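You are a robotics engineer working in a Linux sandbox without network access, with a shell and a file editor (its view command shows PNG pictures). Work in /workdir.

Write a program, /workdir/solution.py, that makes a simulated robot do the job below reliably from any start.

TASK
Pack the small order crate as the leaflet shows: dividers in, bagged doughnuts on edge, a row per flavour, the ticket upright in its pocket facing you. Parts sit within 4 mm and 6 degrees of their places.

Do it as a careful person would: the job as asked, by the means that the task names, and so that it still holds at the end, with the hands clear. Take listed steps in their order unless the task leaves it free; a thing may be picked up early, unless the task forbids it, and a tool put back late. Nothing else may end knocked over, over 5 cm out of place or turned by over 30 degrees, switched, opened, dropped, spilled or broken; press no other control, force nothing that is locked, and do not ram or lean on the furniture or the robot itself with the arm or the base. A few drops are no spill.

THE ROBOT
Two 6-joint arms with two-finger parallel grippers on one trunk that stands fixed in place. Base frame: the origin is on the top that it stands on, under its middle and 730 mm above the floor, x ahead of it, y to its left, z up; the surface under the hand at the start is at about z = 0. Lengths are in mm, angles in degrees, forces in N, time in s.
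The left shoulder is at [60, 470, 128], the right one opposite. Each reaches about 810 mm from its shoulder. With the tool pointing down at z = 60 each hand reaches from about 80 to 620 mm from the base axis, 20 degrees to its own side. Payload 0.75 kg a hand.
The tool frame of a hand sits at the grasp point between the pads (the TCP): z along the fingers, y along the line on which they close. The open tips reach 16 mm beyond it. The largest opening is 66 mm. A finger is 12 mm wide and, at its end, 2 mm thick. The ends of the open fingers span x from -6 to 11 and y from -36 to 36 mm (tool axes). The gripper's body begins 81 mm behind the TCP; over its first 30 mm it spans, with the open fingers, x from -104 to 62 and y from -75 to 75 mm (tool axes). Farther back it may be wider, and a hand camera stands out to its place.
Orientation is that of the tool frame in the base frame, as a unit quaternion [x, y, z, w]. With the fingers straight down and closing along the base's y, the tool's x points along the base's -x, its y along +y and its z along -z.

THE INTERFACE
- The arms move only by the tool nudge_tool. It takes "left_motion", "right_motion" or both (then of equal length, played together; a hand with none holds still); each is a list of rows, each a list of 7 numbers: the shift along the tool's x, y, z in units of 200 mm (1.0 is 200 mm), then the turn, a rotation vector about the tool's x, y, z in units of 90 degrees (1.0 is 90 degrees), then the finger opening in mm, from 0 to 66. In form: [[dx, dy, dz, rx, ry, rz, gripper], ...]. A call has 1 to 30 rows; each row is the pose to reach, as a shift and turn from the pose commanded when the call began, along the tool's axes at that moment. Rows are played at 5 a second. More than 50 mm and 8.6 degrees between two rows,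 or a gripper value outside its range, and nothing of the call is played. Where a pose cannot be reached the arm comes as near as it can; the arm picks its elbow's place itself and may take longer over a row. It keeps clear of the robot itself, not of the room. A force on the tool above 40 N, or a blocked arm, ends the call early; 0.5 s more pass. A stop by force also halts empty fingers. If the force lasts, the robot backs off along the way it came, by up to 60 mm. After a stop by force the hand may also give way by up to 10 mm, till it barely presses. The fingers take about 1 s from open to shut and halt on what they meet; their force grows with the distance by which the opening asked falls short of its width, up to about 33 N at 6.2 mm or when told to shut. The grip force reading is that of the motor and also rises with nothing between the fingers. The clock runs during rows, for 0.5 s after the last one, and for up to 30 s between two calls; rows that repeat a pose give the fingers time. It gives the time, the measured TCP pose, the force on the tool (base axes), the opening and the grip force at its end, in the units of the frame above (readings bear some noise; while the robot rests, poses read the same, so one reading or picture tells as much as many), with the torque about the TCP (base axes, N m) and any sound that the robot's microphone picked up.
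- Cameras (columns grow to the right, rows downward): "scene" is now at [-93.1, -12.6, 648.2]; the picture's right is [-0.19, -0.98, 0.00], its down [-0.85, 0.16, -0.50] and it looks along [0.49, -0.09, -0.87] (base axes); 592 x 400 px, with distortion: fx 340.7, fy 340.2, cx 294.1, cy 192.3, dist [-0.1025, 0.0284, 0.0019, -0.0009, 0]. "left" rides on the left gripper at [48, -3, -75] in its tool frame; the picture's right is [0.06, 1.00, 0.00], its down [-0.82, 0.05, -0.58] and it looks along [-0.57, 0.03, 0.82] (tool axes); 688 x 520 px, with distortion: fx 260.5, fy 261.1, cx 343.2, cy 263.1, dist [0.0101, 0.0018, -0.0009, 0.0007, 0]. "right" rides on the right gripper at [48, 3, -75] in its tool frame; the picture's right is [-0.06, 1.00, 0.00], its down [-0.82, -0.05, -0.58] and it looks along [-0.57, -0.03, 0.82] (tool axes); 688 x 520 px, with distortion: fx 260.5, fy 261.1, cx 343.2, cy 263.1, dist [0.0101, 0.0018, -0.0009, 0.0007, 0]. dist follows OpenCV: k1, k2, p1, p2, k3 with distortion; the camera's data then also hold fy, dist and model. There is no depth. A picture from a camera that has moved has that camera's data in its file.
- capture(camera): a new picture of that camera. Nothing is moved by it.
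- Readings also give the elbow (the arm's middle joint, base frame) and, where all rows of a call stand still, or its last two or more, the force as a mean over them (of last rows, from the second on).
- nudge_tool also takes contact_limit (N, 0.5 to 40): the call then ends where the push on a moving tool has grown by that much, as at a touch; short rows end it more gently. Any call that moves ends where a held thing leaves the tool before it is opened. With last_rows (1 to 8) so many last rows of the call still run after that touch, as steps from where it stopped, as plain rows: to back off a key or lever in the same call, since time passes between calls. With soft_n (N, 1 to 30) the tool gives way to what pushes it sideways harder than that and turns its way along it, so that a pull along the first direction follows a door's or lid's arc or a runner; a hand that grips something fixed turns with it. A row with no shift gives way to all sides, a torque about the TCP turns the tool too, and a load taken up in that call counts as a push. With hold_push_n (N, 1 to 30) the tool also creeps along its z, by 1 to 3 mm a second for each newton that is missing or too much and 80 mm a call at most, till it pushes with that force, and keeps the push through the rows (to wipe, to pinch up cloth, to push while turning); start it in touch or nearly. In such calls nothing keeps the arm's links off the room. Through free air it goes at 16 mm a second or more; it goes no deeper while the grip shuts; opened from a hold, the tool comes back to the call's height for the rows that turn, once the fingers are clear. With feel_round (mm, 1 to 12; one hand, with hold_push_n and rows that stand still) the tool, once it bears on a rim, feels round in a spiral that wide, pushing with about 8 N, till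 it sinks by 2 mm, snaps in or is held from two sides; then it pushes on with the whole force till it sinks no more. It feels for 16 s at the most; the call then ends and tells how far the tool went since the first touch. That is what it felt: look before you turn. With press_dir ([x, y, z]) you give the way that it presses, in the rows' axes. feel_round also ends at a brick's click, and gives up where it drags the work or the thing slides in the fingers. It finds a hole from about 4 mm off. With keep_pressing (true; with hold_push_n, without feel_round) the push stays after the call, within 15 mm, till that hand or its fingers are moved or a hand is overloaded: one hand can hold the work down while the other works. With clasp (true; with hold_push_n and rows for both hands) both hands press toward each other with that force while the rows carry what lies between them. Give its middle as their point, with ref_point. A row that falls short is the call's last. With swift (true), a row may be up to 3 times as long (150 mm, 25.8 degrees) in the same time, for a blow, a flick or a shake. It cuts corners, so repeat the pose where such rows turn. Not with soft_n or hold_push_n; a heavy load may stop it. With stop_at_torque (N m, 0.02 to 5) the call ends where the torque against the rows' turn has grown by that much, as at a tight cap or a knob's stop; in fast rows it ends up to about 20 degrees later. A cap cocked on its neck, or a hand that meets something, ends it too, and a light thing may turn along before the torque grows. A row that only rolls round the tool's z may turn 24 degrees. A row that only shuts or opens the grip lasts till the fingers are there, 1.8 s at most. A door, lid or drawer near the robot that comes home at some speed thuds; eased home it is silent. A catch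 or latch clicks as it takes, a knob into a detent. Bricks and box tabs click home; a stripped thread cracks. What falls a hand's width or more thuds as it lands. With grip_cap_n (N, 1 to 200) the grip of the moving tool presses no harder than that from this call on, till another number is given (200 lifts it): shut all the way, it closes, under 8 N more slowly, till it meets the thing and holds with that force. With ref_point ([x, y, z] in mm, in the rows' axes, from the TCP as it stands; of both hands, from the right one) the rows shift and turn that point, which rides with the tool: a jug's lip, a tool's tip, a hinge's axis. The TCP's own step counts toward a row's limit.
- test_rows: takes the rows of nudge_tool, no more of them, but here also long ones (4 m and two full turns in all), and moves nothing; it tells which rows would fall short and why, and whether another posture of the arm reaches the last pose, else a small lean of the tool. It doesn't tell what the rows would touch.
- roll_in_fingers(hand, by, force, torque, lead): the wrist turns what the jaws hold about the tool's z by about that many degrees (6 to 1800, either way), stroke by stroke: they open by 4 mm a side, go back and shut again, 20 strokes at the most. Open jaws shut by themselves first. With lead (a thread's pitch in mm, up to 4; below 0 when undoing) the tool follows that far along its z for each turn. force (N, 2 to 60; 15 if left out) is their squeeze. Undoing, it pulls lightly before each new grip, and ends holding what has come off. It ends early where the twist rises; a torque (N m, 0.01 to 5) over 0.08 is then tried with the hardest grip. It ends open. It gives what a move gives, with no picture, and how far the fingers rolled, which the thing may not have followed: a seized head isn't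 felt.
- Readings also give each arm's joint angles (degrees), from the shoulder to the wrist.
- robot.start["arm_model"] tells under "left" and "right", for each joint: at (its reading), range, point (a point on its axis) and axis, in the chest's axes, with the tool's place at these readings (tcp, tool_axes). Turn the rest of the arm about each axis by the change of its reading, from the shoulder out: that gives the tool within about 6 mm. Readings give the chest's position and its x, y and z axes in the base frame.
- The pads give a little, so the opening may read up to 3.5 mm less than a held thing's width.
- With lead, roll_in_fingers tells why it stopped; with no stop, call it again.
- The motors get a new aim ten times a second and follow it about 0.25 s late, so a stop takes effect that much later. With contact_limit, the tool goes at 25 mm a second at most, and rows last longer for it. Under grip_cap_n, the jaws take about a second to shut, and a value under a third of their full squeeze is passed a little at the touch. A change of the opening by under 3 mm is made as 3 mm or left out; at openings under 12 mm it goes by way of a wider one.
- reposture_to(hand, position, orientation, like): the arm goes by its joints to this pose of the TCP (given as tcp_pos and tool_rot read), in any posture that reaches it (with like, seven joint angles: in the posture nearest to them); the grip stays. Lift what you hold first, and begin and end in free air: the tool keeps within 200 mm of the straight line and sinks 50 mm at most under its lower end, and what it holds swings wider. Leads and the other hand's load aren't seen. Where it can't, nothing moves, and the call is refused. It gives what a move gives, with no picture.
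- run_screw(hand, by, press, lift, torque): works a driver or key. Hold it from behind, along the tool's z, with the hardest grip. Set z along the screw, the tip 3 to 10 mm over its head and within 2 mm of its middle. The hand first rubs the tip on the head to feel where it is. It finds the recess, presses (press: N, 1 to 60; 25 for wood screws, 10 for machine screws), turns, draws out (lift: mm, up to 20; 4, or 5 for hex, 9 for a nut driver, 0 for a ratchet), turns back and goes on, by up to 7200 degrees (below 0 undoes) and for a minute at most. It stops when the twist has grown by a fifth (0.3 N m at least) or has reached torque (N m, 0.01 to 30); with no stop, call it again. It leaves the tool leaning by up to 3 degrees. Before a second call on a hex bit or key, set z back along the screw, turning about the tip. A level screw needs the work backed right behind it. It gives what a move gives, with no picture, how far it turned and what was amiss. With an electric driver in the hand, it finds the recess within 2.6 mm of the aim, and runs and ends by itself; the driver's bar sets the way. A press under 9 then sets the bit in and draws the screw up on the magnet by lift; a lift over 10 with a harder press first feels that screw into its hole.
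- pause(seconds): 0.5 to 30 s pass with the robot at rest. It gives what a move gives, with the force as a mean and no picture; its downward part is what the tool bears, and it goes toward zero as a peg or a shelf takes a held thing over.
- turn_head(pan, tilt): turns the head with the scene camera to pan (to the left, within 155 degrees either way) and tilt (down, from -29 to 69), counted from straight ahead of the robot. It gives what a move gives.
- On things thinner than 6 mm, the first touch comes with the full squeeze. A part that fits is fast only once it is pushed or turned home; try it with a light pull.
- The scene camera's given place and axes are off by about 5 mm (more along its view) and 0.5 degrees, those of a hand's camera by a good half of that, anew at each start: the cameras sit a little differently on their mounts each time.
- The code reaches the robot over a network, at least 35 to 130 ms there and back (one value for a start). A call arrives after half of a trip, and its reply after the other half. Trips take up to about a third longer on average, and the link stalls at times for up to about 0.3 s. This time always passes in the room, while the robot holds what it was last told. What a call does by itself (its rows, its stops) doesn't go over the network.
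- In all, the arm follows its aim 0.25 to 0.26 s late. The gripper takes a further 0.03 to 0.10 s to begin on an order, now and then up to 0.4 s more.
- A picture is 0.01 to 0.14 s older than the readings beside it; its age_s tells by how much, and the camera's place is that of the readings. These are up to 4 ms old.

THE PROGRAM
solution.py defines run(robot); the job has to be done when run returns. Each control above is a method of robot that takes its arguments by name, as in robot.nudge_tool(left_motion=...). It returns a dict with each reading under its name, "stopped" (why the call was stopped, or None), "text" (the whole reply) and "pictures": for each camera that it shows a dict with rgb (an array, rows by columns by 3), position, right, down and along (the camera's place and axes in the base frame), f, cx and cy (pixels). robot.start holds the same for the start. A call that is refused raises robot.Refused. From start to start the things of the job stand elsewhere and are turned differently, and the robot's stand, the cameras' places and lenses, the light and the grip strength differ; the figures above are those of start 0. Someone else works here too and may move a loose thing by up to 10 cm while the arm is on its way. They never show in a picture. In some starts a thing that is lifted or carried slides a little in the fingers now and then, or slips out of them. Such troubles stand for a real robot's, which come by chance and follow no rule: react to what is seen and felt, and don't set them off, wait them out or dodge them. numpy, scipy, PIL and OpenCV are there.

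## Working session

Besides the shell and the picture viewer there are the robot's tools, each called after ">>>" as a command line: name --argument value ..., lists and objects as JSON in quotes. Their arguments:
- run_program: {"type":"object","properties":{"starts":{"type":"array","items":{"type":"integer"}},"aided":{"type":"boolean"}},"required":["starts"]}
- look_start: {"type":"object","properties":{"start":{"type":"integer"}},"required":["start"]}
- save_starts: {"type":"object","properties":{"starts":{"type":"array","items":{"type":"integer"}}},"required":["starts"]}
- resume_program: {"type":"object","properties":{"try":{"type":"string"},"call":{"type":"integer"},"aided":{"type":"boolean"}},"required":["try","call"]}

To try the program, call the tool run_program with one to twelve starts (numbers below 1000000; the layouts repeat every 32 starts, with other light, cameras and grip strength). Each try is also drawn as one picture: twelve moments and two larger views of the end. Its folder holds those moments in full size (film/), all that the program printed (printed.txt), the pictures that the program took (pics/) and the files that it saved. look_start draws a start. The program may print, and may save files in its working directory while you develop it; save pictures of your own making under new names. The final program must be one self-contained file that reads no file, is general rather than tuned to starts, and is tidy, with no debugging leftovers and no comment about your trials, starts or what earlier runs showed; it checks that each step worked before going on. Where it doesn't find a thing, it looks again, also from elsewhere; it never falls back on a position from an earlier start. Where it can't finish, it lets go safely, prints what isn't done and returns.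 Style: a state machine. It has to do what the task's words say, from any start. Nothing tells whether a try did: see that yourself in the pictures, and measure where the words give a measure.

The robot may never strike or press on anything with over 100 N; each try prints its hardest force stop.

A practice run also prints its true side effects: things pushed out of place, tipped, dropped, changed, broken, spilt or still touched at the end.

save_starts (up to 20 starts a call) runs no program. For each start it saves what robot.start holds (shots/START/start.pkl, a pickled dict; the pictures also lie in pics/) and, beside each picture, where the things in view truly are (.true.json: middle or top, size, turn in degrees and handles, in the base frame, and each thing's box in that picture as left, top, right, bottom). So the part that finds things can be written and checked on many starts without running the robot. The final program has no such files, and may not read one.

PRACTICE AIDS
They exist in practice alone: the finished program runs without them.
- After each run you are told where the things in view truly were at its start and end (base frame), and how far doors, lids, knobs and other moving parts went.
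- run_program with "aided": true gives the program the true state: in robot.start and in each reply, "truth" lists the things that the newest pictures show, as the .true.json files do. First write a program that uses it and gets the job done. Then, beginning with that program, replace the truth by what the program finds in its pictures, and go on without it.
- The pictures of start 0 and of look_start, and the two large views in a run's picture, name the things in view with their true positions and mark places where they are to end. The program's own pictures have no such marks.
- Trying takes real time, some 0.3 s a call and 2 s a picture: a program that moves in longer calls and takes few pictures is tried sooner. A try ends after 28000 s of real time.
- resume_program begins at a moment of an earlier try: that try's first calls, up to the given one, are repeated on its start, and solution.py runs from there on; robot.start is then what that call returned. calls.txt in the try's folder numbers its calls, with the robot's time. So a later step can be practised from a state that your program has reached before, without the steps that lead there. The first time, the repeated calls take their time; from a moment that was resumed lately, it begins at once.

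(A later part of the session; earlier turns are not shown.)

```bash
cd /workdir && sed -n 205,385p parts/p8_job.py
```

```text
                miss = misfit([(view, inv(view.pose) @ seat) for view, seat in zip(views, seats)], place.kind, miss)
                note(self, "misfit", None, change_of(miss))
            note(self, "check", views[best], fits[best], seats[best], place)
            if fits[best].score < 0.08:
                empty.append(place)
            elif not off_seat(place.kind, change_of(miss)):
                self.askew.discard(place)
            elif self.seatings[place] < MOST_SEATINGS:
                self.unpack(place, seats[best] @ miss)
            else:
                self.askew.add(place)
        if empty:
            self.packed = [place for place in self.packed if place not in empty]
            self.traces, self.cleared, self.disturbed = [(self.crate.pose @ place.pose)[:3, 3] for place in empty], [], True
            raise Trouble(f"{empty[0].name} is not in its place")

    def look_around(self, thoroughly):
        """Takes new views of the table: with the head, and if need be with the hands too."""
        self.views = []
        for pan, tilt in HEAD_TURNS[0] + HEAD_TURNS[1] * thoroughly:
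            self.robot.turn_head(pan=pan, tilt=tilt)
            self.views.append(self.look("scene"))
        if self.clutter is None:
            self.clutter = clutter_of(self.views, [])
        for side, waist, roll in product(SIDES * thoroughly, (0, 45, 90), (0, 160)):
            joints = np.r_[waist * -np.sign(SHOULDERS[side][1]), TUCKED, roll]
            if self.grip is None and self.planner().strain(side, joints) < 3:
                self.go(side, joints)
                self.views.append(self.look(side))

    def spot_crate(self):
        """Finds the crate anew in the views."""
        before = self.crate.pose
        for view in self.views:
            pose = find_crate(view)
            if pose is not None:
                flipped = before is not None and abs(wrap(yaw_of(pose) - yaw_of(before))) > 90
                self.calibration.set_crate(pose @ turn(2, 180 * flipped), 12, 1.5)
                if self.see_crate(view, 0.25) is not None:
                    return
        raise Trouble("the crate is not in sight")

    def spot(self, count, apart, avoid, finder, *arguments):
        """The poses, `apart` from each other and from those to `avoid`, of what a finder finds in the views.

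        The head's views come first; those of the hands only make up the count.
        """
        poses = []
        for from_head in (True, False):
            if from_head or len(poses) < count:
                fits = [found for view in self.views if (view.camera == "scene") == from_head for found in finder(view, *arguments)]
                poses += [found.pose for found in distinct(fits, apart) if all(gap(found.pose, other) > apart for other in poses + avoid)]
        return poses

    def spot_doughnuts(self, before, known):
        """Finds the doughnuts that stand where they stood `before`; one that seems new is only suspected."""
        new = []
        for flavour in FLAVOURS:
            for pose in self.spot(self.wanted(flavour), 35, known, find_doughnuts, flavour):
                same = [old for old in before if old.kind.name == flavour and gap(old.pose, pose) < 18]
                if same or not before or flavour == "blueberry":
                    raised = any(covers(TRAY, tray, pose) for tray in self.trays)
                    self.parts += same[:1] or [Part(KINDS[flavour], upright(pose, 36 + TRAY[0, 2] * raised))]
                else:
                    new.append((flavour, pose[:3, 3]))
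        self.suspect([(200 * (flavour not in self.missing()), spot) for flavour, spot in new])

    def suspect(self, leads):
        """Picks the spots to examine, from pairs of a doubt (mm) and a spot, and from whatever looks like a bun."""
        for view in self.views:
            mark_strays(view, self.doughnuts())
            leads += [(200 if view.camera == "scene" else 400, spot) for spot in blobs(view, "stray", 35, 400, 9000)
                      if self.clutter[tuple(cells_of(spot))] < 140]
        leads = [(doubt + min((norm((spot - trace)[:2]) for trace in self.traces), default=0), spot)
                 for doubt, spot in leads + [(370, trace) for trace in self.traces]]
        ranks = [Fit(frame(spot), None, -doubt - 600 * sum(norm((spot - other)[:2]) < 45 for other in self.cleared), 0) for doubt, spot in leads]
        self.suspects = [rank.pose[:3, 3] for rank in distinct(ranks, 45)[:5]]

    def map_table(self):
        """Finds the loose things in the views, and how high the rest may be."""
        self.views = [self.calibration.correct(view) for view in self.views]
        before, self.parts = self.parts, [part for part in self.parts if part.fallen or self.over_crate(part.pose)]
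        known = [part.pose for part in self.parts] + [self.crate.pose @ place.pose for place in self.packed]
        self.trays = self.spot(0, 160, [], find_trays, self.crate.pose)
        self.spot_doughnuts(before, known)
        count = self.lacking("divider")
        for pose in self.spot(1, 100, [self.crate.pose], find_dividers, count)[:1] if count else []:
            self.parts += [Part(KINDS["divider"], pose @ shift(y=offset)) for offset in divider_offsets(count)]
            if count == 2:
                self.holders["divider"] = DIVIDER_HOLDER, pose
        others = known + [part.pose for part in self.parts] + [pose for name, (_, pose) in self.holders.items() if name != "ticket"]
        for pose in self.spot(1, 42, others, find_tickets)[:1] if self.lacking("ticket") else []:
            self.parts.append(Part(KINDS["ticket"], pose @ turn(2, 180 * (yaw_of(pose) > 0))))
            self.holders["ticket"] = TICKET_BLOCK, pose
        clutter = clutter_of(self.views, self.bodies())
        self.clutter = np.where(self.clutter > TALLEST, self.clutter, np.minimum(clutter, self.clutter)) if before else clutter
        note(self, "map", None, None)

    # ------------------------------------------------------------------ moving

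    def go(self, side, joints):
        """Moves an arm through the open, once the other is out of its way."""
        for arm, end in [(other, HOME) for other in self.arms.values() if other.side != side] + [(self.arms[side], joints)]:
            if abs(arm.posture - end).max() > 0.5:
                arm.travel(self.planner().route(arm.side, arm.posture, end, self.load if arm.side == self.plan.side else NO_LOAD))

    def go_to(self, side, tool):
        self.go(side, self.calibration.joints(side, tool))

    def above(self, tool, rise):
        high = self.planner().above(self.plan.side, tool, rise, self.load)[1]
        if high is None:
            raise Trouble("the place is out of reach")
        return high

    def withdraw(self, rise, way=Z):
        """Goes straight out from between things, then on to the height for carrying."""
        start = frame(35 * way) @ self.calibration.tool(self.plan.side, self.arm.posture)
        self.arm.glide(start, 5, free=False)
        high = self.planner().above(self.plan.side, start, rise - 35 * way[2], self.load)[1]
        self.arm.glide(shift(z=rise - 35 * way[2]) @ start if high is None else high, 12)

    def view_of(self, side, middle, distance, tilt, lean, roll):
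        """Takes a view of a point with a hand that is, as far as it can be, tilted across its arm and leant along it.

        Close to the arm's foot the hand is turned round, to look back at the point from farther out.
        """
        way = middle - SHOULDERS[side]
        base = frame(middle) @ turn(2, np.arctan2(way[1], way[0]) / RAD)
        turns = [(0, turn(2, roll) @ shift(x=25)), *((4, turn(2, angle) @ shift(x=100)) for angle in (-150, -100, 100, 150))]
        poses = [(cost + ((leant - lean) / 30) ** 2 + 3 * (1 - share), base @ turn(0, tilt * share) @ turn(1, -leant) @ DOWN @ turned @ shift(z=-distance))
                 for cost, turned in turns for leant in range(-20, 65, 5) for share in (1, 0.5, 0)]
        self.go(side, self.planner().easiest(side, poses))
        return self.look(side)

    def view_crate(self, side, tilt=0, roll=0):
        return self.view_of(side, apply(self.crate.pose, 40 * Z), 190, tilt, 0, roll)

    def nearest_first(self):
        return sorted(SIDES, key=lambda side: gap(frame(SHOULDERS[side]), self.crate.pose))

    # ------------------------------------------------------------------ the states

    def start(self):
        for arm in self.arms.values():
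            arm.travel([np.r_[arm.goal[0], TUCKED, arm.goal[5]], HOME])
        return "survey"

    def survey(self):
        if self.clutter is not None:
            self.go(SIDES[0], HOME)
        self.look_around(thoroughly=self.troubles > 2)
        self.spot_crate()
        if not self.calibrated:
            self.clutter = clutter_of(self.views, self.bodies())
            return "calibrate"
        if self.grip is None:
            self.map_table()
        return "choose"

    def calibrate(self):
        """Each hand looks at its fingers and, from three sides, at the crate."""
        pocket = 0
        for side in self.nearest_first():
            sightings = 0
            for tilt, roll, opening in ((0, 0, 66), (14, 50, 41), (-14, -50, 54), (10, -25, 66), (-10, 25, 48)):
                if sightings < 3:
                    self.arms[side].opening = opening
                    view = self.view_crate(side, tilt, roll)
                    self.see_fingers(view, self.arms[side].width)
                    self.views.append(view)
                    crate = self.see_crate(view, 0.55, 9)
                    if crate is not None:
                        sightings += 1
                        pocket += sum(sign * shown(view, "blue", crate, (0, sign * 101, 71), (30, 1.5, 1)) for sign in (1, -1))
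            if sightings < 2:
                raise Trouble(f"the {side} camera does not make out the crate")
        note(self, "pocket", None, pocket)
        self.calibration.state[Calibration.CRATE][2] += 180 * (pocket < 0)
        self.crate.pose, self.calibrated = self.calibration.crate(), True
        self.map_table()
```

```bash
cd /workdir && sed -n 1,260p parts/p6_plan.py
```

```text
# ---------------------------------------------------------------------------- the room

TALLEST, LOW = 280, 10


def cells_of(points):
    return np.clip(np.round((points[..., :2] - GRID[0, 0, :2]) / CELL).astype(int), 0, np.array(GRID.shape[:2]) - 1)


def footprint(body, pose):
    return filled(GRID.shape[:2], cells_of(apply(pose, body))[:, ::-1])


def column(x, y, radius, height):
    """A body and its pose."""
    ring = radius * np.array([(np.cos(angle), np.sin(angle), 0) for angle in np.arange(0, 360, 30) * RAD])
    return np.r_[ring, ring + Z * height], shift(x, y)


ROBOT_FEET = [column(0, 0, 58, 15), column(0, 0, 30, 700),
              *(column(x, y, *size) for x, y, _ in SHOULDERS.values() for size in ((115, 25), (80, 175)))]


def clutter_of(views, bodies):
    """How high anything but these bodies can stand on each cell, going by its outline in the views.

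    Only cells that were seen bare get 0. Wide things are taken to lean back, as leaflets do, and
    walls to stand just beyond the table, except behind the robot.
    """
    heights = np.full(GRID.shape[:2], TALLEST)
    for view in views:
        known = view["table"] > 0.5
        if view.camera == "scene":
            known |= grown(grown(view["robot"], -9), 9) > 0
            for corners in (apply(inv(view.pose) @ pose, body) for body, pose in bodies + ROBOT_FEET):
                if corners[:, 2].min() > 30:
                    known |= grown(filled(known.shape, view.pixels(corners)), 5) > 0
        view.maps["known"] = grown(known, -2).astype(np.float32)
        for height in range(0, TALLEST, LOW):
            unsure = heights > height
            clear = view.sample("known" if height else "table", view.project(GRID[unsure] + Z * height)) > 0.5
            heights[unsure] = np.where(clear, height, heights[unsure])
    rows, columns = np.nonzero(grown(grown(heights == 0, -3), 3))
    table, room = np.zeros((2, *heights.shape), bool)
    table[rows.min() + 3:rows.max() - 2, columns.min() + 3:columns.max() - 2] = True
    room[:rows.max() + 5, max(columns.min() - 4, 0):columns.max() + 5] = True
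    taken = grown(grown((heights > LOW) & table, -1), 1) > 0
    rank = np.arange(len(heights))[:, None]
    depth = (rank - np.maximum.accumulate(rank * ~taken, 0)) * CELL
    limit = np.where(grown(grown(taken, -10), 14), 30 + 1.5 * depth, 130) * taken
    bridged = cv2.morphologyEx(np.minimum(heights, np.maximum(limit, LOW)).astype(np.float32), cv2.MORPH_CLOSE, np.ones((1, 55)))
    return np.where(room, bridged * grown(grown(heights > 0, -1), 1), 1000)


class Room:
    """Tells how far balls, given as rows of x, y, z and radius, are from everything that stands about."""

    def __init__(self, clutter, bodies):
        heights = clutter.copy()
        for body, pose in bodies + ROBOT_FEET:
            heights = np.maximum(heights, footprint(body, pose) * apply(pose, body)[:, 2].max())
        self.heights = np.ceil(heights / LOW) * LOW
        self.levels = np.unique(self.heights)
        self.distances = np.stack([signed_distance(self.heights >= level) for level in self.levels], -1)
        bare = GRID[self.heights == 0][:, :2]
        self.table = bare.min(0), bare.max(0)

    def inland(self, points):
        """How far points are from the table's edge."""
        return np.minimum(points[..., :2] - self.table[0], self.table[1] - points[..., :2]).min(-1)

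    def clearance(self, balls):
        aside, above = self.distances[tuple(cells_of(balls).T)], balls[:, 2:3] - self.levels
        return (off_edge(aside, above).min(1) - balls[:, 3]).min()


def off_edge(aside, above):
    """The distance from a block, given how far a point is beside it and above it."""
    return np.where((aside > 0) & (above > 0), np.hypot(aside, above), np.maximum(aside, above))


def signed_distance(mask):
    outside, inside = (cv2.distanceTransform(part.astype(np.uint8), cv2.DIST_L2, 5) for part in (~mask, mask))
    return np.clip(np.where(mask, 0.5 - inside, outside - 0.5), -400, 400) * CELL


def finger_balls(opening):
    return np.array([(PINCH[0], side * (opening / 2 + radius), z, radius) for side in (-1, 1) for z, radius in ((13, 2), (0, 4.5), (-15, 8), (-30, 11))])


GRIPPER_BALLS = np.array([*((x, y, -98, 19) for x in (-13, 16) for y in (-56, -20, 20, 56)),
                          (-85, 0, -102, 22), (-50, 0, -115, 22), (45, 0, -92, 18),
                          *((0, side * y, z, radius) for side in (-1, 1) for y, z, radius in ((48, -68, 16), (40, -42, 11))),
                          (0, 0, -145, 36), (0, 0, -200, 38)], float)
UPPER_ARM_BALLS = np.array([(0, 0, 150, 32), (0, -38, 300, 38), (0, 38, 300, 38)], float)


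def balls_at(pose, balls):
    return np.c_[apply(pose, balls[:, :3]), balls[:, 3]]


def balls_of(side, joints, load):
    """The arm as balls; `load` holds more of them, in the tool's axes."""
    shoulder, elbow, wrist, tool = links(side, joints)
    forearm = np.c_[np.linspace(elbow[:3, 3], wrist[:3, 3], 6)[:-1], np.full(5, 32)]
    return np.r_[balls_at(shoulder, UPPER_ARM_BALLS), forearm, balls_at(tool, np.r_[GRIPPER_BALLS, load])]


def off_foot(side, balls):
    """How far balls are from the space round an arm's foot into which the robot lets no part of the gripper."""
    return (off_edge(norm(balls[:, :2] - SHOULDERS[side][:2], axis=1) - 115, balls[:, 2] - 80) - balls[:, 3]).min()


# ---------------------------------------------------------------------------- the job's parts and their places

PINCH = np.array([5.0, 0, 13])      # where the pads press, in the tool's axes
TIPS = np.array([7.6, 0, 16.5])     # between the ends of the fingers
FACE = turn(0, -90) @ shift(z=DOUGHNUT[-1, 1])
SCOOP_ROLL = 20
SAME, HALF_TURN = np.eye(4), turn(2, 180)
CARRYING_HEIGHT = 103.0             # of a carried part's foot
SLACK = 3.0                         # how far a packed part may seem to be from its place
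POCKET_FAR = -90                    # the crate's yaw when its pocket is on the far side
OPENINGS = {"scoop": 66, "drag": 20}
NO_LOAD = np.zeros((0, 4))

# A hold is a pose of the tool in a part's axes; a `square` one is exact enough for packing. `state` is the state that
# takes it, `held` the tool's pose once it has, and `rest` the way in which the part then stands when it is put down.
Hold = namedtuple("Hold", "tool square cost state held rest")
Kind = namedtuple("Kind", "name body pieces loose_look packed_look held_shape holds turns width opening force")


class Place:
    """Where a part belongs, in the crate's axes, the height at which it enters, and how far aside it shows best."""

    def __init__(self, name, kind, pose, mouth, aside=SAME):
        self.name, self.kind, self.pose, self.mouth, self.aside = name, kind, pose, mouth, aside


def holds_at(pinch, leans, tilts=(0,), turns=(SAME, HALF_TURN), spins=(SAME,)):
    holds = []
    for side, spin, tilt, lean in product(turns, spins, tilts, leans):
        tool = side @ shift(*pinch) @ spin @ turn(0, tilt) @ turn(1, -lean) @ DOWN @ frame(-PINCH)
        holds.append(Hold(tool, tilt == 0, (lean / 35) ** 2 * (1 if lean > 0 else 2) + (tilt / 15) ** 2, "grasp", tool, SAME))
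    return holds


def fallen_holds():
    """Holds on a doughnut that lies anyhow; each quarter turn that it still lacks when put down adds to the cost.

    The fingers cannot span one that lies flat or nearly so. It is scooped, best across its narrow
    edges: one fingertip starts over its far half, the other low in front of it.
    """
    holds = []
    for angle in (0, 90, -90, 180):
        ways = holds_at((0, 0, 14), range(-45, 46, 15), (0, -12, 12))
        for tipped, side, spin in product((0, 15, 30), (SAME, HALF_TURN), (SAME, HALF_TURN)):
            tips = side @ FACE @ shift(0, 14 - tipped / 8, 7) @ turn(0, SCOOP_ROLL + tipped) @ shift(y=-33) @ DOWN @ spin
            ways.append(Hold(tips @ frame(-TIPS), False, 3 + 6 * (abs(angle) == 90), "scoop", side @ DOWN @ spin @ shift(x=-TIPS[0]), SAME))
        rest = turn(1, angle)
        holds += [Hold(rest.T @ way.tool, False, way.cost + abs(angle) / 15, way.state, rest.T @ way.held, rest) for way in ways]
    return holds


def drag_holds():
    """The fingertips over a face of a doughnut, or over an edge, from which it is likely to topple."""
    sides = [(side @ FACE, 3) for side in (SAME, HALF_TURN)] + [(turn(1, angle) @ shift(z=DOUGHNUT[-1, 2]), 18) for angle in (0, 90, -90, 180)]
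    holds = []
    for (side, cost), spin, lean in product(sides, range(0, 360, 45), (0, 20, 35, 48)):
        tool = side @ shift(z=7) @ turn(2, spin) @ turn(1, -lean) @ DOWN @ frame(-TIPS)
        holds.append(Hold(tool, False, cost + lean / 25, "drag", tool, SAME))
    return holds


def far_side(hold):
    """Which way along the tool's y a scoop goes."""
    return -np.sign(hold.tool[1, 1] * hold.tool[1, 2])


def stroke_of(part, hold):
    """The way that a scoop goes; a doughnut that is already tipped needs less of it."""
    tipped = np.arcsin(abs(hold.tool[1, 1])) / RAD - SCOOP_ROLL
    return (32 - tipped / 2) * far_side(hold) * unit((part.pose @ hold.tool)[:3, 1] * (1, 1, 0))


def scooped(hold, width):
    """The tool's pose in a scooped doughnut, which is the more askew the wider the fingers stay."""
    askew = np.interp(width, (41, 55, 58, 64), (0, 35, 35, 47)) * far_side(hold)
    return hold.held @ turn(0, askew) @ shift(z=12 * (abs(askew) < 8))


DOUGHNUT_HOLDS = holds_at((0, 0, 18), (0, 10, 20, 30, -12, -24), (0, -10, 10, -20, 20))
FALLEN_HOLDS, DRAG_HOLDS = fallen_holds(), drag_holds()
CRATE_HOLDS = [*holds_at((0, -95, 45), (0, 15, -15), turns=(SAME,), spins=(SAME, HALF_TURN)),
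               *(hold._replace(cost=hold.cost + 3) for hold in holds_at((123.5, 0, 45), (0, 15, -15), spins=(turn(2, 90), turn(2, -90))))]
KINDS = {kind.name: kind for kind in (
    Kind("crate", box(125, 100, 0, 73), CRATE_PIECES, None, None, None, CRATE_HOLDS, (SAME,), 3, 22, 200),
    Kind("divider", DIVIDER, [DIVIDER], LOOKS["divider"], LOOKS["divider"], held_card_shape(DIVIDER, "blue"),
         holds_at((-47, 0, 24), (0, 10, 20, 30)), (SAME, HALF_TURN), 4, 22, 200),
    Kind("ticket", TICKET, [TICKET], LOOKS["ticket in block"], LOOKS["ticket"], held_card_shape(TICKET, "paper"),
         holds_at((-8, 0, 19), range(0, 60, 5)), (SAME,), 2, 22, 200),
    *(Kind(name, DOUGHNUT, DOUGHNUT_PIECES, LOOKS[name], LOOKS[name], LOOKS[name].shape,
           DOUGHNUT_HOLDS, (SAME, HALF_TURN), 41, 56, 4) for name in FLAVOURS))}

# The leaflet's steps in order, each with its places in the crate's axes.
STEPS = [[Place(f"the {name} divider", KINDS["divider"], standing(x, 0, 41.3, 90), 69, shift(x=x / 2))
          for name, x in (("left", -SLOT_X), ("right", SLOT_X))],
         *([Place(f"the {name} {flavour} doughnut", KINDS[flavour], standing(x, y, 39.3, 0), 79)
            for name, y in (("near", -57), ("middle", 0), ("far", 57))] for flavour, x in zip(FLAVOURS, (-83, 0, 83))),
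         [Place("the ticket", KINDS["ticket"], standing(0, 99.3, 79, 0), 73, shift(y=16))]]
PLACES = [place for step in STEPS for place in step]


class Part:
    """A thing that is yet to be put in its place."""

    def __init__(self, kind, pose):
        self.kind, self.pose = kind, pose

    @property
    def fallen(self):
        return self.kind.name in FLAVOURS and self.pose[2, 2] < 0.999

    @property
    def foot(self):
        """The height of a doughnut's lowest point."""
        return apply(self.pose, 1.07 * BUN)[:, 2].min()


def places_of(kind):
    return [place for place in PLACES if place.kind is kind]


def load_of(kind, tool):
    """A part as balls in the tool's axes, where `tool` is the tool's pose in the part's."""
    low, high = kind.body.min(0), kind.body.max(0)
    radius = (high[2] - low[2]) / 2
    spans = [np.linspace(-half, half, int(half / radius) + 1 + (half > 0)) for half in np.maximum(high[:2] - 0.9 * radius, 0)]
    centres = apply(inv(tool), list(product(*spans, [low[2] + radius])))
    return np.c_[centres, np.full(len(centres), radius)]


def misfit(sights, kind, guess):
    """The pose of a packed part in its seat, from several sights of the seat; the ticket may have jammed aslant."""
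    doubt, seeds = on_table(8, 12), [guess @ turn(2, angle) for angle in (0, -6, 6)]
    if kind.name == "ticket":
        doubt, seeds = spread(8, 4, 6, 2, 20, 4), seeds + [turn(1, angle) @ shift(z=min(abs(angle) / 2, 12)) for angle in range(-64, 65, 4)]
    return max((track(sights, kind.packed_look.shape, seed, SAME, inv(doubt), (7, 5, 3, 2, 2)) for seed in seeds), key=lambda f: f.score).pose


def off_seat(kind, miss):
    """Whether a part that misses its place by so much must be seated anew; a card is in its slots or well beside them."""
    if kind.name in FLAVOURS:
        return norm(miss[:2]) > SLACK or abs(miss[5]) > 4.2
    return abs(miss[1]) + abs(miss[5]) * RAD * kind.body[-1, 0] > 6 or miss[2] > SLACK or abs(miss[4]) > 5


def rise_of(kind, pose):
    """How far a part must go up to be carried over the others."""
    return max(CARRYING_HEIGHT - pose[2, 3] - kind.body[:, 2].min() + 30 * (kind.name == "crate"), 45)
```

```bash
cd /workdir && sed -n 260,500p parts/p6_plan.py; cat parts/p7_arm.py
```

```text
    return max(CARRYING_HEIGHT - pose[2, 3] - kind.body[:, 2].min() + 30 * (kind.name == "crate"), 45)


# ---------------------------------------------------------------------------- planning

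# `goal` is where the part is put; without a `place`, that is a stop on the table.
Plan = namedtuple("Plan", "cost side part hold goal place")
NO_PLAN = Plan(np.inf, None, None, None, None, None)
RELAY_COST, HOPELESS = 3.0, 40.0
HOME = np.array([0.0, -20, 95, 0, 75, 0])


def cheapest(plans):
    return min(plans, key=lambda plan: plan.cost, default=NO_PLAN)


class Planner:
    """Weighs the ways to move a part by how near they come to things and to the joints' ends.

    `failures` lists the arm, the tool's pose and the added cost for each taking up or putting down that has failed.
    """

    def __init__(self, calibration, room, failures):
        self.calibration, self.room, self.failures = calibration, room, failures

    def strain(self, side, joints, load=NO_LOAD):
        slack = np.minimum(joints - JOINT_LOW, JOINT_HIGH - joints)
        if slack.min() < 0:
            return np.inf
        clearance = self.room.clearance(balls_of(side, joints + self.calibration.part(side, Calibration.ZEROS), load))
        return 2 * (ramp(slack, 14, 0) ** 2).sum() + (max(15 - clearance, 0) / 7) ** 2

    def strain_at(self, side, tool, load=NO_LOAD):
        return self.strain(side, self.calibration.joints(side, tool), load)

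    def above(self, side, tool, rise, load=NO_LOAD):
        """The cost and the pose of the tool that much higher, tipped along the arm if that is easier."""
        high, best = shift(z=rise) @ tool, (np.inf, None)
        across = unit(np.cross(high[:3, 3] - SHOULDERS[side], Z))
        for tip in (0, 10, -10, 20, -20, 30):
            if best[0] > (tip / 20) ** 2:
                tipped = high @ moved(np.r_[0, 0, 0, tip * across @ high[:3, :3]])
                best = min(best, ((tip / 20) ** 2 + self.strain_at(side, tipped, load), tipped), key=lambda pair: pair[0])
        return best

    def on_table(self, side, kind, pose, grip):
        """The cost of taking a part up, or putting it down, outside the crate."""
        tool = pose @ grip
        cost = 0
        for height in (0, 50):
            cost = max(cost, self.strain_at(side, shift(z=height) @ tool))
            if cost > HOPELESS:
                return np.inf
        return cost + self.distrust(side, tool) + self.above(side, tool, rise_of(kind, pose), load_of(kind, grip))[0]

    def in_crate(self, side, kind, pose, hold):
        tool = pose @ hold.tool
        cost = self.strain_at(side, shift(z=rise_of(kind, pose)) @ tool, load_of(kind, hold.tool))
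        return cost if cost > HOPELESS else cost + self.strain_at(side, tool)

    def squeeze(self, tool, opening, floor):
        """The cost of what stands so far above a floor that it is in the fingers' way, or between them."""
        fingers = balls_at(tool, finger_balls(opening))
        span = np.linspace(fingers[0], fingers[len(fingers) // 2], 20) * (1, 1, 1, 0)
        fingers[:, 2], span[:, 2] = np.maximum(fingers[:, 2], floor + 16), np.maximum(span[:, 2], floor + 45)
        return (max(3 - self.room.clearance(fingers), 0) / 2) ** 2 + 25 * (self.room.clearance(span) < 0)

    def distrust(self, side, tool):
        return sum(cost for other, failed, cost in self.failures if other == side and (abs(tool - failed) < (0.14, 0.14, 0.14, 15)).all())

    def taking(self, side, part, hold):
        """A plan with no goal yet.

        A scoop needs room ahead, and close to the arm's foot it does not press well. A drag may upset what lies below.
        """
        tool = part.pose @ hold.tool
        cost = hold.cost
        if part.fallen or hold.state == "drag":
            steepness = tilt_of(-tool[:3, 2])
            cost += 15 * (hold.state == "drag" and part.foot > 50)
            cost += (steepness / 40) ** 2 + self.squeeze(tool, OPENINGS.get(hold.state, 46), part.foot) if steepness < 55 else np.inf
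        if hold.state == "scoop" and cost < HOPELESS:
            roll, stroke = np.arcsin(far_side(hold) * tool[2, 1]) / RAD, stroke_of(part, hold)
            ahead = part.pose[:3, 3] + 38 * unit(stroke) + 25 * Z
            cost += ((roll - SCOOP_ROLL) / 9) ** 2 + 3 * ramp(self.room.clearance(np.r_[ahead, 28][None]), 0, -25)
            cost += 8 * ramp(gap(part.pose, frame(SHOULDERS[side])), 230, 160) + 20 * ramp(self.room.inland(ahead), 45, 0)
            cost += self.on_table(side, part.kind, frame(stroke) @ part.pose, hold.tool) / 2 if cost < HOPELESS else 0
        if gap(tool, frame(SHOULDERS[side])) < 220 and cost < HOPELESS:
            read = tool_at(side, self.calibration.joints(side, tool))
            gripper = np.r_[GRIPPER_BALLS, finger_balls(OPENINGS.get(hold.state, part.kind.opening))]
            cost += HOPELESS * ramp(off_foot(side, balls_at(read, gripper)), 1, -12) ** 2
        return Plan(cost + self.on_table(side, part.kind, part.pose, hold.tool) if cost < HOPELESS else np.inf, side, part, hold, None, None)

    def takings(self, part, holds):
        plans = (self.taking(side, part, hold) for side, hold in product(SIDES, holds))
        return [plan for plan in plans if plan.cost < HOPELESS]

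    def square_takings(self, part):
        return self.takings(part, [hold for hold in part.kind.holds if hold.square])

    def packing(self, takings, place, crate):
        """The best of these takings carried on into a place."""
        goals = [crate @ place.pose @ side for side in place.kind.turns]
        return cheapest(plan._replace(cost=plan.cost + self.in_crate(plan.side, place.kind, goal, plan.hold), goal=goal, place=place)
                        for plan in takings for goal in goals)

    def setting_down(self, plan, pose):
        return cheapest(plan._replace(cost=plan.cost + self.on_table(plan.side, plan.part.kind, goal, plan.hold.held), goal=goal)
                        for goal in (pose @ side @ plan.hold.rest for side in plan.part.kind.turns))

    def onward(self, side, stop, place, crate):
        """The best next move of an arm with a doughnut at a stop."""
        if stop.fallen:
            return cheapest(self.taking(side, stop, hold) for hold in FALLEN_HOLDS if hold.state == "grasp")
        return self.packing([way for way in self.square_takings(stop) if way.side == side], place, crate)

    def relay(self, takings, place, crate):
        """The best of these takings carried on to where an arm can take the part to its place."""
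        firsts = [plan for side in SIDES for plan in sorted((plan for plan in takings if plan.side == side), key=lambda plan: plan.cost)[:2]]
        space = signed_distance(self.room.heights > 0)[::6, ::6].ravel()
        spots, plans = GRID[::6, ::6].reshape(-1, 3), []
        for first, second in product(firsts, SIDES):
            stretch = sum(((norm((spots - SHOULDERS[side])[:, :2], axis=1) - 380) / 150) ** 4 for side in (first.side, second))
            carried = norm(spots - first.part.pose[:3, 3], axis=1) / (1000 if first.hold.state == "grasp" else 200)
            risk = ramp(space, 90, 50) + 2 * ramp(self.room.inland(spots), 140, 50) + carried
            rank = np.where(space > 50, stretch + 3 * risk, np.inf)
            for k, yaw in product(np.argsort(rank)[:4], (0, 45, 90, 135)):
                plan = self.setting_down(first, standing(*spots[k, :2], 36, yaw)) if rank[k] < np.inf else NO_PLAN
                if plan.cost + risk[k] < cheapest(plans).cost:
                    plans.append(plan._replace(cost=plan.cost + risk[k] + self.onward(second, Part(place.kind, plan.goal), place, crate).cost))
        return cheapest(plans)

    def clearing(self, part, crate):
        """The best way to put a standing doughnut somewhere else."""
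        return self.relay(self.takings(part, DOUGHNUT_HOLDS), places_of(part.kind)[0], crate)

    def next_move(self, parts, places, crate):
        """The easiest move of the best pairing of parts and places."""
        takings = [self.square_takings(part) for part in parts]
        plans = [[self.packing(ways, place, crate) for place in places] for ways in takings]
        costs = np.array([[min(plan.cost, HOPELESS, 2 * RELAY_COST + cheapest(ways).cost) for plan in row]
                          for ways, row in zip(takings, plans)])
        i, j = min(zip(*linear_sum_assignment(costs)), key=lambda pair: plans[pair[0]][pair[1]].cost)
        if plans[i][j].cost > RELAY_COST and places[j].kind.name in FLAVOURS:
            relay = self.relay(self.takings(parts[i], DOUGHNUT_HOLDS), places[j], crate)
            if relay.cost + RELAY_COST < plans[i][j].cost:
                return relay
        return plans[i][j]

    def dragging(self, part, lifts):
        """The best way to slide a doughnut to where it can be taken, or else into easier reach, if that beats these takings."""
        on_top = [hold for hold in DRAG_HOLDS if part.pose[2, :3] @ apply(hold.tool, TIPS) > 22]
        first, bound = cheapest(self.takings(part, on_top)), cheapest(lifts).cost
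        space = signed_distance(self.room.heights > part.foot + LOW + 2)
        rim = apply(part.pose, list(product(np.linspace(-33, 33, 5), (-16, 16), np.linspace(-33, 33, 5))))
        least = np.clip(space[tuple(cells_of(rim).T)].min() - 2, 0, 4)
        holds = [hold for hold in (FALLEN_HOLDS if part.fallen else DOUGHNUT_HOLDS) if (part.pose @ hold.tool)[2, 2] < -0.9]
        plans = []
        for angle in range(0, 360 * (first.cost < min(bound, HOPELESS)), 30):
            for length in range(20, 150, 20):
                step = turn(2, angle) @ shift(x=length) @ turn(2, -angle)
                goal = step @ part.pose
                off_table = self.room.inland(goal[:3, 3]) < min(60, self.room.inland(part.pose[:3, 3]))
                if off_table or space[tuple(cells_of(apply(step, rim)).T)].min() < least:
                    break
                stretch = abs(gap(goal, frame(SHOULDERS[first.side])) - 380)
                onward = min(cheapest(self.takings(Part(part.kind, goal), holds)).cost, 18 + stretch / 25)
                cost = first.cost + length / 60 + self.on_table(first.side, part.kind, goal, first.hold.tool) + onward
                plans.append(first._replace(cost=cost, goal=goal))
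        return cheapest(plan for plan in plans if plan.cost < bound)

    def righting(self, part, crate):
        """The best next move toward standing a fallen doughnut up."""
        lifts = self.takings(part, FALLEN_HOLDS)
        drag = self.dragging(part, lifts)
        return drag if drag.side else self.relay(lifts, places_of(part.kind)[0], crate)

    def freeing(self, part):
        """The best way to get a standing doughnut out of a corner."""
        return self.dragging(part, self.takings(part, DOUGHNUT_HOLDS))

    def turning(self, crate, parts):
        """The best way to put the crate, with its pocket on the far side, on a bare spot to which the cards can be carried."""
        hidden = footprint(crate.kind.body, crate.pose) | footprint(crate.kind.body, shift(x=35) @ crate.pose)
        bare = self.room.heights <= LOW * grown(hidden, 3)
        spots = {}
        for yaw in (POCKET_FAR, POCKET_FAR - 7, POCKET_FAR + 7):
            outline_cells = footprint(crate.kind.body, standing(*GRID[30, 30], yaw))[:61, :61].astype(np.uint8)
            space = cv2.erode(signed_distance(~bare), outline_cells)[::2, ::2]
            rank = 7 * ramp(space, 25, 0) ** 2 + (norm(GRID[::2, ::2] - (250, -40, 0), axis=-1) / 150) ** 2 + abs(yaw - POCKET_FAR) / 10
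            spots.update({(*spot, yaw): cost for spot, cost in zip(GRID[::2, ::2][rank < 7], rank[rank < 7])})
        takings, plans = self.square_takings(crate), {}
        cards = {place: [way for part in parts if part.kind is place.kind for way in self.square_takings(part)] for place in STEPS[0] + STEPS[-1]}
        for spot in sorted(spots, key=spots.get):
            if len(plans) < 25 and all(norm(np.subtract(spot, other)) > 25 for other in plans):
                plan = cheapest(self.setting_down(way, standing(*spot)) for way in takings)
                onward = sum(min(self.packing(ways, place, standing(*spot)).cost, 25) for place, ways in cards.items() if ways)
                plans[spot] = plan._replace(cost=plan.cost + onward + spots[spot])
        return cheapest(plans.values())

    def strains(self, side, postures, load=NO_LOAD):
        """The strains on the way through these postures."""
        stages = [np.linspace(a, b, int(abs(b - a).max() / 5) + 2)[1:] for a, b in zip(postures, postures[1:])]
        return np.array([self.strain(side, joints, load) for joints in np.concatenate(stages)])

    def cut_off(self, side, joints):
        """Whether the arm would meet something on its way to a posture."""
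        strains = self.strains(side, [HOME, *self.route(side, HOME, joints)])
        return strains.max() > strains[-1] + 5

    def easiest(self, side, choices):
        """Of pairs of a cost and a pose of the tool, the posture that is cheapest and has a clear way to it."""
        best = (np.inf, HOME)
        for cost, tool in sorted(choices, key=lambda pair: pair[0]):
            joints = self.calibration.joints(side, tool)
            if cost < best[0] and cost + self.strain(side, joints) < best[0]:
                best = min(best, (cost + self.strains(side, [HOME, joints]).max(), joints), key=lambda pair: pair[0])
        return best[1]

    def route(self, side, start, end, load=NO_LOAD):
        """The postures through which to go from one to another."""
        def detours(joints):
            lifted = self.calibration.joints(side, shift(z=60) @ self.calibration.tool(side, joints))
            tucked = [np.array([joints[0], *middle, joints[5]]) for middle in ((-10, 90, 0, 100), (12, 68, 0, 100))]
            return [[], [lifted], [tucked[0]], [tucked[1]], [lifted, tucked[0]], [np.r_[0, joints[1:]]], [HOME]]

        def cost(postures):
            return (0.02 + self.strains(side, [start, *postures], load)[:-1]).sum()

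        best = (cost([end]), [end])
        for first, last in product(detours(start), detours(end)):
            if best[0] > 1 + 0.004 * abs(end - start).max():
                best = min(best, (cost(first + last[::-1] + [end]), first + last[::-1] + [end]), key=lambda pair: pair[0])
        return best[1]


# ---------------------------------------------------------------------------- moving an arm

class Trouble(Exception):
    """A step did not go as it should."""


class Stopped(Trouble):
    """A move ended early."""


class Slipped(Stopped):
    """A move ended because the held thing left the fingers."""


class Arm:
    """Moves one arm through joint angles, with commands that lead by what the soft joints lag."""
    ROW = np.array([200.0, 200, 200, 90, 90, 90])

    def __init__(self, robot, side, calibration):
        self.robot, self.side, self.calibration = robot, side, calibration
        self.reply, self.command, self.guessing = robot.start, None, False
        self.opening = float(np.clip(self.width, 0, 66))
        self.goal = self.joints
        self.heading = np.zeros(6, int)
        self.farthest = self.goal
        self.trim = np.zeros((3, 6))

    @property
    def joints(self):
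        return joints_at(self.side, reading_of(self.reply, self.side))

    @property
    def tool(self):
        return self.calibration.tool(self.side, self.joints)

    @property
    def width(self):
        return self.reply[f"{self.side}_grip_width"]

    @property
    def posture(self):
        """The joint angles from which the next move starts."""
        return self.joints if self.command is None else self.goal

    def lag(self, joints, heading):
        """How far the joints come to rest from their command, by the way in which they last moved."""
        shoulder, *others = links(self.side, joints)
        radii = [(link[:2, 3] - shoulder[:2, 3]) @ (shoulder[1, 1], -shoulder[0, 1]) for link in others]
        lever = np.dot(radii, (0.5, 0.6, 0.4)) / 500
        up = np.array([-0.17, -0.8 + 0.95 * lever, -0.05, -0.22, -0.2, -0.27]) + self.trim[1]
        down = np.array([0.22, 0.65 + 1.6 * lever, 0.85, 0.22, 0.35, 0.27]) + self.trim[-1]
        return (up + down) / 2 + heading * (up - down) / 2

    def take_command(self):
        """Makes the commanded pose known, which it is not at first or after a stop; close to the robot it is guessed."""
        self.goal = self.farthest = self.joints
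        self.heading[:] = 0
        self.command = tool_at(self.side, self.goal - self.lag(self.goal, 0))
        try:
            self.reply = self.robot.reposture_to(hand=self.side, position=self.command[:3, 3].tolist(),
                                                 orientation=Rotation.from_matrix(self.command[:3, :3]).as_quat().tolist(),
                                                 like=list(self.reply[f"{self.side}_joint angles"]))
            self.guessing = False
        except self.robot.Refused:
            self.command, self.guessing = tool_at(self.side, self.goal), True

    def rows(self, poses):
        return [[*(between(self.command, pose) / self.ROW).tolist(), self.opening] for pose in poses]

    def send(self, poses, **options):
        """Plays commanded poses, in as many rows and calls as they need."""
        steps = []
        for start, end in zip([self.command] + poses, poses):
            change = between(start, end)
            count = int(max(norm(change[:3]) / 48, norm(change[3:]) / 8.3)) + 1
            steps += [start @ moved(change * (k + 1) / count) for k in range(count)]
        for first in range(0, len(steps), 30):
            batch = steps[first:first + 30]
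            rows, self.command = self.rows(batch), None
            self.play(rows, **options)
            self.command = batch[-1]

    def play(self, rows, **options):
        self.reply = self.robot.nudge_tool(**{f"{self.side}_motion": rows}, **options)
        reasons = [f"{key}: {value}" for key, value in self.reply.items() if value and (key == "stopped" or "reach" in key or "short" in key)]
        if reasons:
            text = f"the {self.side} arm was stopped ({'; '.join(reasons)})"
            raise Slipped(text) if "held thing" in text else Stopped(text)

    def lead(self, path):
        """The commanded poses for these joint angles, and how far each joint runs one way at their end."""
        if self.command is None:
            self.take_command()
        poses, runs = [], np.zeros(6)
        for joints in np.clip(path, JOINT_LOW, JOINT_HIGH):
            onward = (joints - self.farthest) * self.heading > 0
            turning = ~onward & (abs(joints - self.farthest) > 0.06)
            self.heading = np.where(turning, np.sign(joints - self.farthest), self.heading).astype(int)
            self.farthest = np.where(onward | turning, joints, self.farthest)
            runs = np.where(turning, 0, runs) + abs(joints - self.goal)
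            self.goal = joints
            poses.append(tool_at(self.side, joints - self.lag(joints, self.heading * (runs > 0.06))))
        return poses, runs

    def follow(self, path, free=True, **options):
        """Goes through these joint angles; in `free` air the miss at the end corrects the lag."""
        poses, runs = self.lead(path)
        self.send(poses, **options)
        if free:
            self.trim[self.heading, np.arange(6)] += 0.3 * np.clip(self.joints - self.goal, -0.5, 0.5) * (runs > 0.5)

    def travel(self, postures, pace=1.0):
        """Goes through postures with a soft start and end."""
        if self.command is None or self.guessing:
            self.take_command()
        postures = np.array([self.goal, *postures])
        lengths = np.r_[0, np.cumsum([np.linalg.norm((b - a) / [3.5, 4, 5, 8, 6, 7]) + 1e-6 for a, b in zip(postures, postures[1:])])]
        count = int(lengths[-1] / pace) + 5
        speeds = np.minimum(1, np.minimum(np.arange(1, count + 1) / 3, (np.arange(count, 0, -1) / 4) ** 2))
        marks = np.cumsum(speeds) / speeds.sum() * lengths[-1]
        self.follow(np.array([np.interp(marks, lengths, angles) for angles in postures.T]).T)

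    def glide(self, tool, pace=6.0, **options):
        """Goes in a straight line, `pace` mm to the row."""
        if self.command is None:
            self.take_command()
        start = self.calibration.tool(self.side, self.goal)
        change = between(start, tool)
        count = int(max(norm(change[:3]), 4 * norm(change[3:])) / pace) + 1
        shares = np.r_[np.arange(1, count), count - 0.35, count] / count
        self.follow([self.calibration.joints(self.side, start @ moved(change * share)) for share in shares], **options)

    def settle(self, tool, rise=14.0):
        """Comes down onto a pose with every joint moving as it will in going on down."""
        goal = self.calibration.joints(self.side, tool)
        down = goal - self.calibration.joints(self.side, shift(z=rise) @ tool)
        way = np.where(down < -0.05, -1, 1) * np.maximum(abs(down), 0.7)
        self.travel([goal - way], 0.5)
        self.follow([goal - way * share for share in (0.75, 0.5, 0.25, 0.08, 0)])

    def lower(self, tool, slack):
        """Goes down to a pose, pressing lightly if need be; tells whether it came within `slack` of it."""
        for press in (1, 5, 9):
            try:
                self.glide(shift(z=-press) @ tool, 4, free=False, contact_limit=12)
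            except Stopped as stop:
                if isinstance(stop, Slipped):
                    return False
            if self.tool[2, 3] - tool[2, 3] < slack:
                return True
        return False

    def stroke(self, way, push, narrowing=0):
        """Presses down on what is under the fingers and goes this way along the table; half way, the fingers narrow."""
        start, still = self.calibration.tool(self.side, self.goal), self.rows([self.command] * 8)
        shares = np.r_[np.zeros(6), np.linspace(0, 0.5, 9), np.linspace(0.5, 1, 9), np.ones(6)]
        poses = self.lead([self.calibration.joints(self.side, frame(way * share) @ start) for share in shares])[0]
        rows = self.rows(poses[:15])
        self.opening -= narrowing
        rows, down, self.command = rows + self.rows(poses[15:]), -self.command[2, :3], None
        with suppress(Stopped):
            for batch in (still, rows):
                self.play(batch, hold_push_n=push, press_dir=down.tolist(), grip_cap_n=6)

    def allows(self, tools):
        """Whether the robot itself would go through these poses."""
        commands = [tool_at(self.side, joints - self.lag(joints, 0)) for joints in (self.calibration.joints(self.side, tool) for tool in tools)]
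        reply = self.robot.test_rows(**{f"{self.side}_motion": self.rows(commands)})
        return not any("short" in key for key in reply)

    def rest(self):
        """Stops pushing on whatever the hand touches."""
        if self.command is None:
            self.take_command()
        self.goal = self.farthest = self.joints
        self.heading[:] = 0
        self.follow([self.goal], free=False)

    def pause(self, seconds):
        self.reply = self.robot.pause(seconds=seconds)

    def grip(self, opening, force=200):
        if self.command is None:
            self.take_command()
        self.opening = float(opening)
        self.send([self.command] * 2, grip_cap_n=force)
        return self.width
```

```bash
cd /workdir; cat x_dev.py; cat x_card.py
```

```text
# ---- development harness: logs against the truth when it is there
import pickle, time, traceback
np.set_printoptions(precision=1, suppress=True, linewidth=200)
LOG = []
class Spy:
    def __init__(s, robot): s._r, s.start, s.Refused, s.n, s.pics, s.truth, s.t = robot, robot.start, robot.Refused, 0, 0, robot.start.get("truth"), 0
    def __getattr__(s, name):
        def call(**kw):
            r = getattr(s._r, name)(**kw); s.n += 1
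            s.truth = r.get("truth", s.truth); s.t = r.get("time_s", s.t)
            odd = {k: v for k, v in r.items() if v and k not in s.start and k not in ("truth", "pictures", "text") and "allow a turn" not in k and "mean force" not in k and "so far" not in k}
            if odd: say("  reply", name, odd)
            LOG.append(("call", s.n, name, {k: v for k, v in kw.items() if "motion" not in k}, {k: v for k, v in r.items() if k not in ("pictures", "text")}))
            return r
        return call
LINES = []
def say(*a): LINES.append(" ".join(str(x) for x in a))
def true_pose(t):
    n = t["name"]
    if "order crate" in n: return standing(*t["centre"][:2], 0, t["yaw"]) @ shift(y=-3.5)
    return standing(*t["centre"], t["yaw"] + 90 * n.endswith("divider"))
def versus(job, name, pose):
    T = [t for t in job.robot.truth or [] if name + " doughnut" in t["name"] or t["name"].endswith(name)]
    if not T: return ""
    t = min(T, key=lambda t: norm(true_pose(t)[:3, 3] - pose[:3, 3])); P = true_pose(t)
    if abs(wrap(yaw_of(P) - yaw_of(pose))) > 90: P = P @ HALF_TURN
    return "true-err %s tilt %s" % (between(P, pose)[[0, 1, 2, 5]], t["tilt"])
def rel(job, name, pose, crate):
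    T = [t for t in job.robot.truth or [] if "order crate" in t["name"]]
    return versus(job, name, true_pose(T[0]) @ (HALF_TURN if abs(wrap(T[0]["yaw"] - yaw_of(crate))) > 90 else SAME) @ inv(crate) @ pose) if T else ""
def lying(job, name, pose):
    T = [t for t in job.robot.truth or [] if name + " doughnut" in t["name"]]
    if not T: return ""
    t = min(T, key=lambda t: norm(t["centre"] - pose[:3, 3])); return "TRUE %s tilt %s yaw %s" % (np.array(t["centre"]), t["tilt"], t["yaw"])
def note(job, what, view, value, guess=None, *more):
    tag = "[%d] %s" % (job.robot.n, what)
    if view is not None: LOG.append((what, job.robot.n, view.camera, view.pose, view.doubt, value and tuple(value), guess, more[0].kind.name if what == "check" else job.plan.part and job.plan.part.kind.name))
    if what == "fingers": say(tag, "%.2f" % value.share)
    elif what == "crate": say(tag, view.camera, "%.2f" % value.share, between(guess, value.pose))
    elif what == "part": say(tag, "%.2f" % value.share, "score %.2f" % value.score, between(guess, value.pose), versus(job, job.plan.part.kind.name, value.pose))
    elif what == "held": say(tag, "%.2f" % value.share, between(guess, value.pose)[[0, 2, 4]], "slid %+.1f" % (more[1].score - more[0].score), between(guess, more[1].pose)[[0, 2, 4]], rel(job, job.plan.part.kind.name, job.arm.tool @ inv(job.grip), job.crate.pose))
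    elif what == "check": say(tag, more[0].name, "%.2f score %.2f" % (value.share, value.score), between(guess, value.pose)[[0, 1, 5]], rel(job, more[0].kind.name, guess, job.crate.pose))
    elif what == "plan":
        if value.side: T = value.hold.tool; say(tag, value.part.kind.name, value.part.pose[:2, 3], value.side, "lean %.0f" % np.degrees(np.arctan2(-T[2, 0], -T[2, 2])), value.hold.square, value.hold.state, "rest %d" % value.hold.rest[2, 2], "cost %.1f" % value.cost, value.place.name if value.place else value.goal[:2, 3], versus(job, value.part.kind.name, value.part.pose))
    elif what in ("entered", "seated"): say(tag, value, change_of(inv(job.seat) @ job.arm.tool @ inv(job.grip)), "w", job.arm.width)
    elif what == "reference": pass
    elif what == "examine":
        views, flavour, near, known, f = value
        LOG.append(("examine", job.robot.n, [(v.pose, v.doubt) for v in views], flavour, near, known, tuple(f)))
        say(tag, flavour, near[:2], "score %.2f share %.2f" % (f.score, f.share), f.pose is not None and (f.pose[:3, 3], f.pose[2, :3] * 100, lying(job, flavour, f.pose)))
    elif what == "scoop": say(tag, value)
    elif what == "map": say(tag, "suspects", [s[:2] for s in job.suspects], "trays", [t[:2, 3] for t in job.trays], *("\n      %s %s %s" % (p.kind.name, p.pose[:2, 3], versus(job, p.kind.name, p.pose)) for p in job.parts))
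    elif what == "carried": say(tag, versus(job, job.plan.part.kind.name, job.arm.tool @ inv(job.grip)))
    elif what == "TROUBLE":
        say(tag, value); print(tag, value[:100]); job.total = getattr(job, "total", 0) + 1
        if job.total > 24 or job.troubles > 5: raise SystemError("dev limit")
    else: say(tag, value)
def verdict(truth):
    C = [true_pose(t) for t in truth if "order crate" in t["name"]]
    if not C: return "no crate"
    out = []
    for place in PLACES:
        T = [t for t in truth if place.kind.name + " doughnut" in t["name"] or t["name"].endswith(place.kind.name)]
        if not T: out.append("-"); continue
        t = min(T, key=lambda t: gap(true_pose(t), C[0] @ place.pose)); d = inv(C[0] @ place.pose) @ true_pose(t)
        out.append("%.1f/%.0f" % (norm(d[:3, 3]), max(abs(wrap(yaw_of(d), 360 if place.kind.name == "ticket" else 180)), t["tilt"])))
    return " ".join(out)
_run = run
def run(robot):
    t0 = time.process_time(); spy = Spy(robot)
    try: _run(spy)
    except Exception: say(traceback.format_exc()[-700:]); print(traceback.format_exc()[-(40 if "dev limit" in traceback.format_exc() else 400):])
    open("notes.txt", "w").write("\n".join(LINES) + "\n"); pickle.dump(LOG, open("log.pkl", "wb"))
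    if spy.truth: print(verdict(spy.truth))
    print("cpu %.0f" % (time.process_time() - t0))
# ---- fault injection: a card is let go when it has just entered its place
RND = np.random.default_rng(int(time.time()))
_entered = Job.has_entered
def has_entered(job, depth):
    ok = _entered(job, depth)
    if ok and job.plan.part.kind.name in CARD_PLAY and not job.seatings[job.plan.place] and RND.random() < 0.3:
        job.arm.grip(20); job.arm.grip(0); say("DROPPED", job.plan.place.name)
        raise Slipped("dropped on purpose")
    return ok
Job.has_entered = has_entered
```

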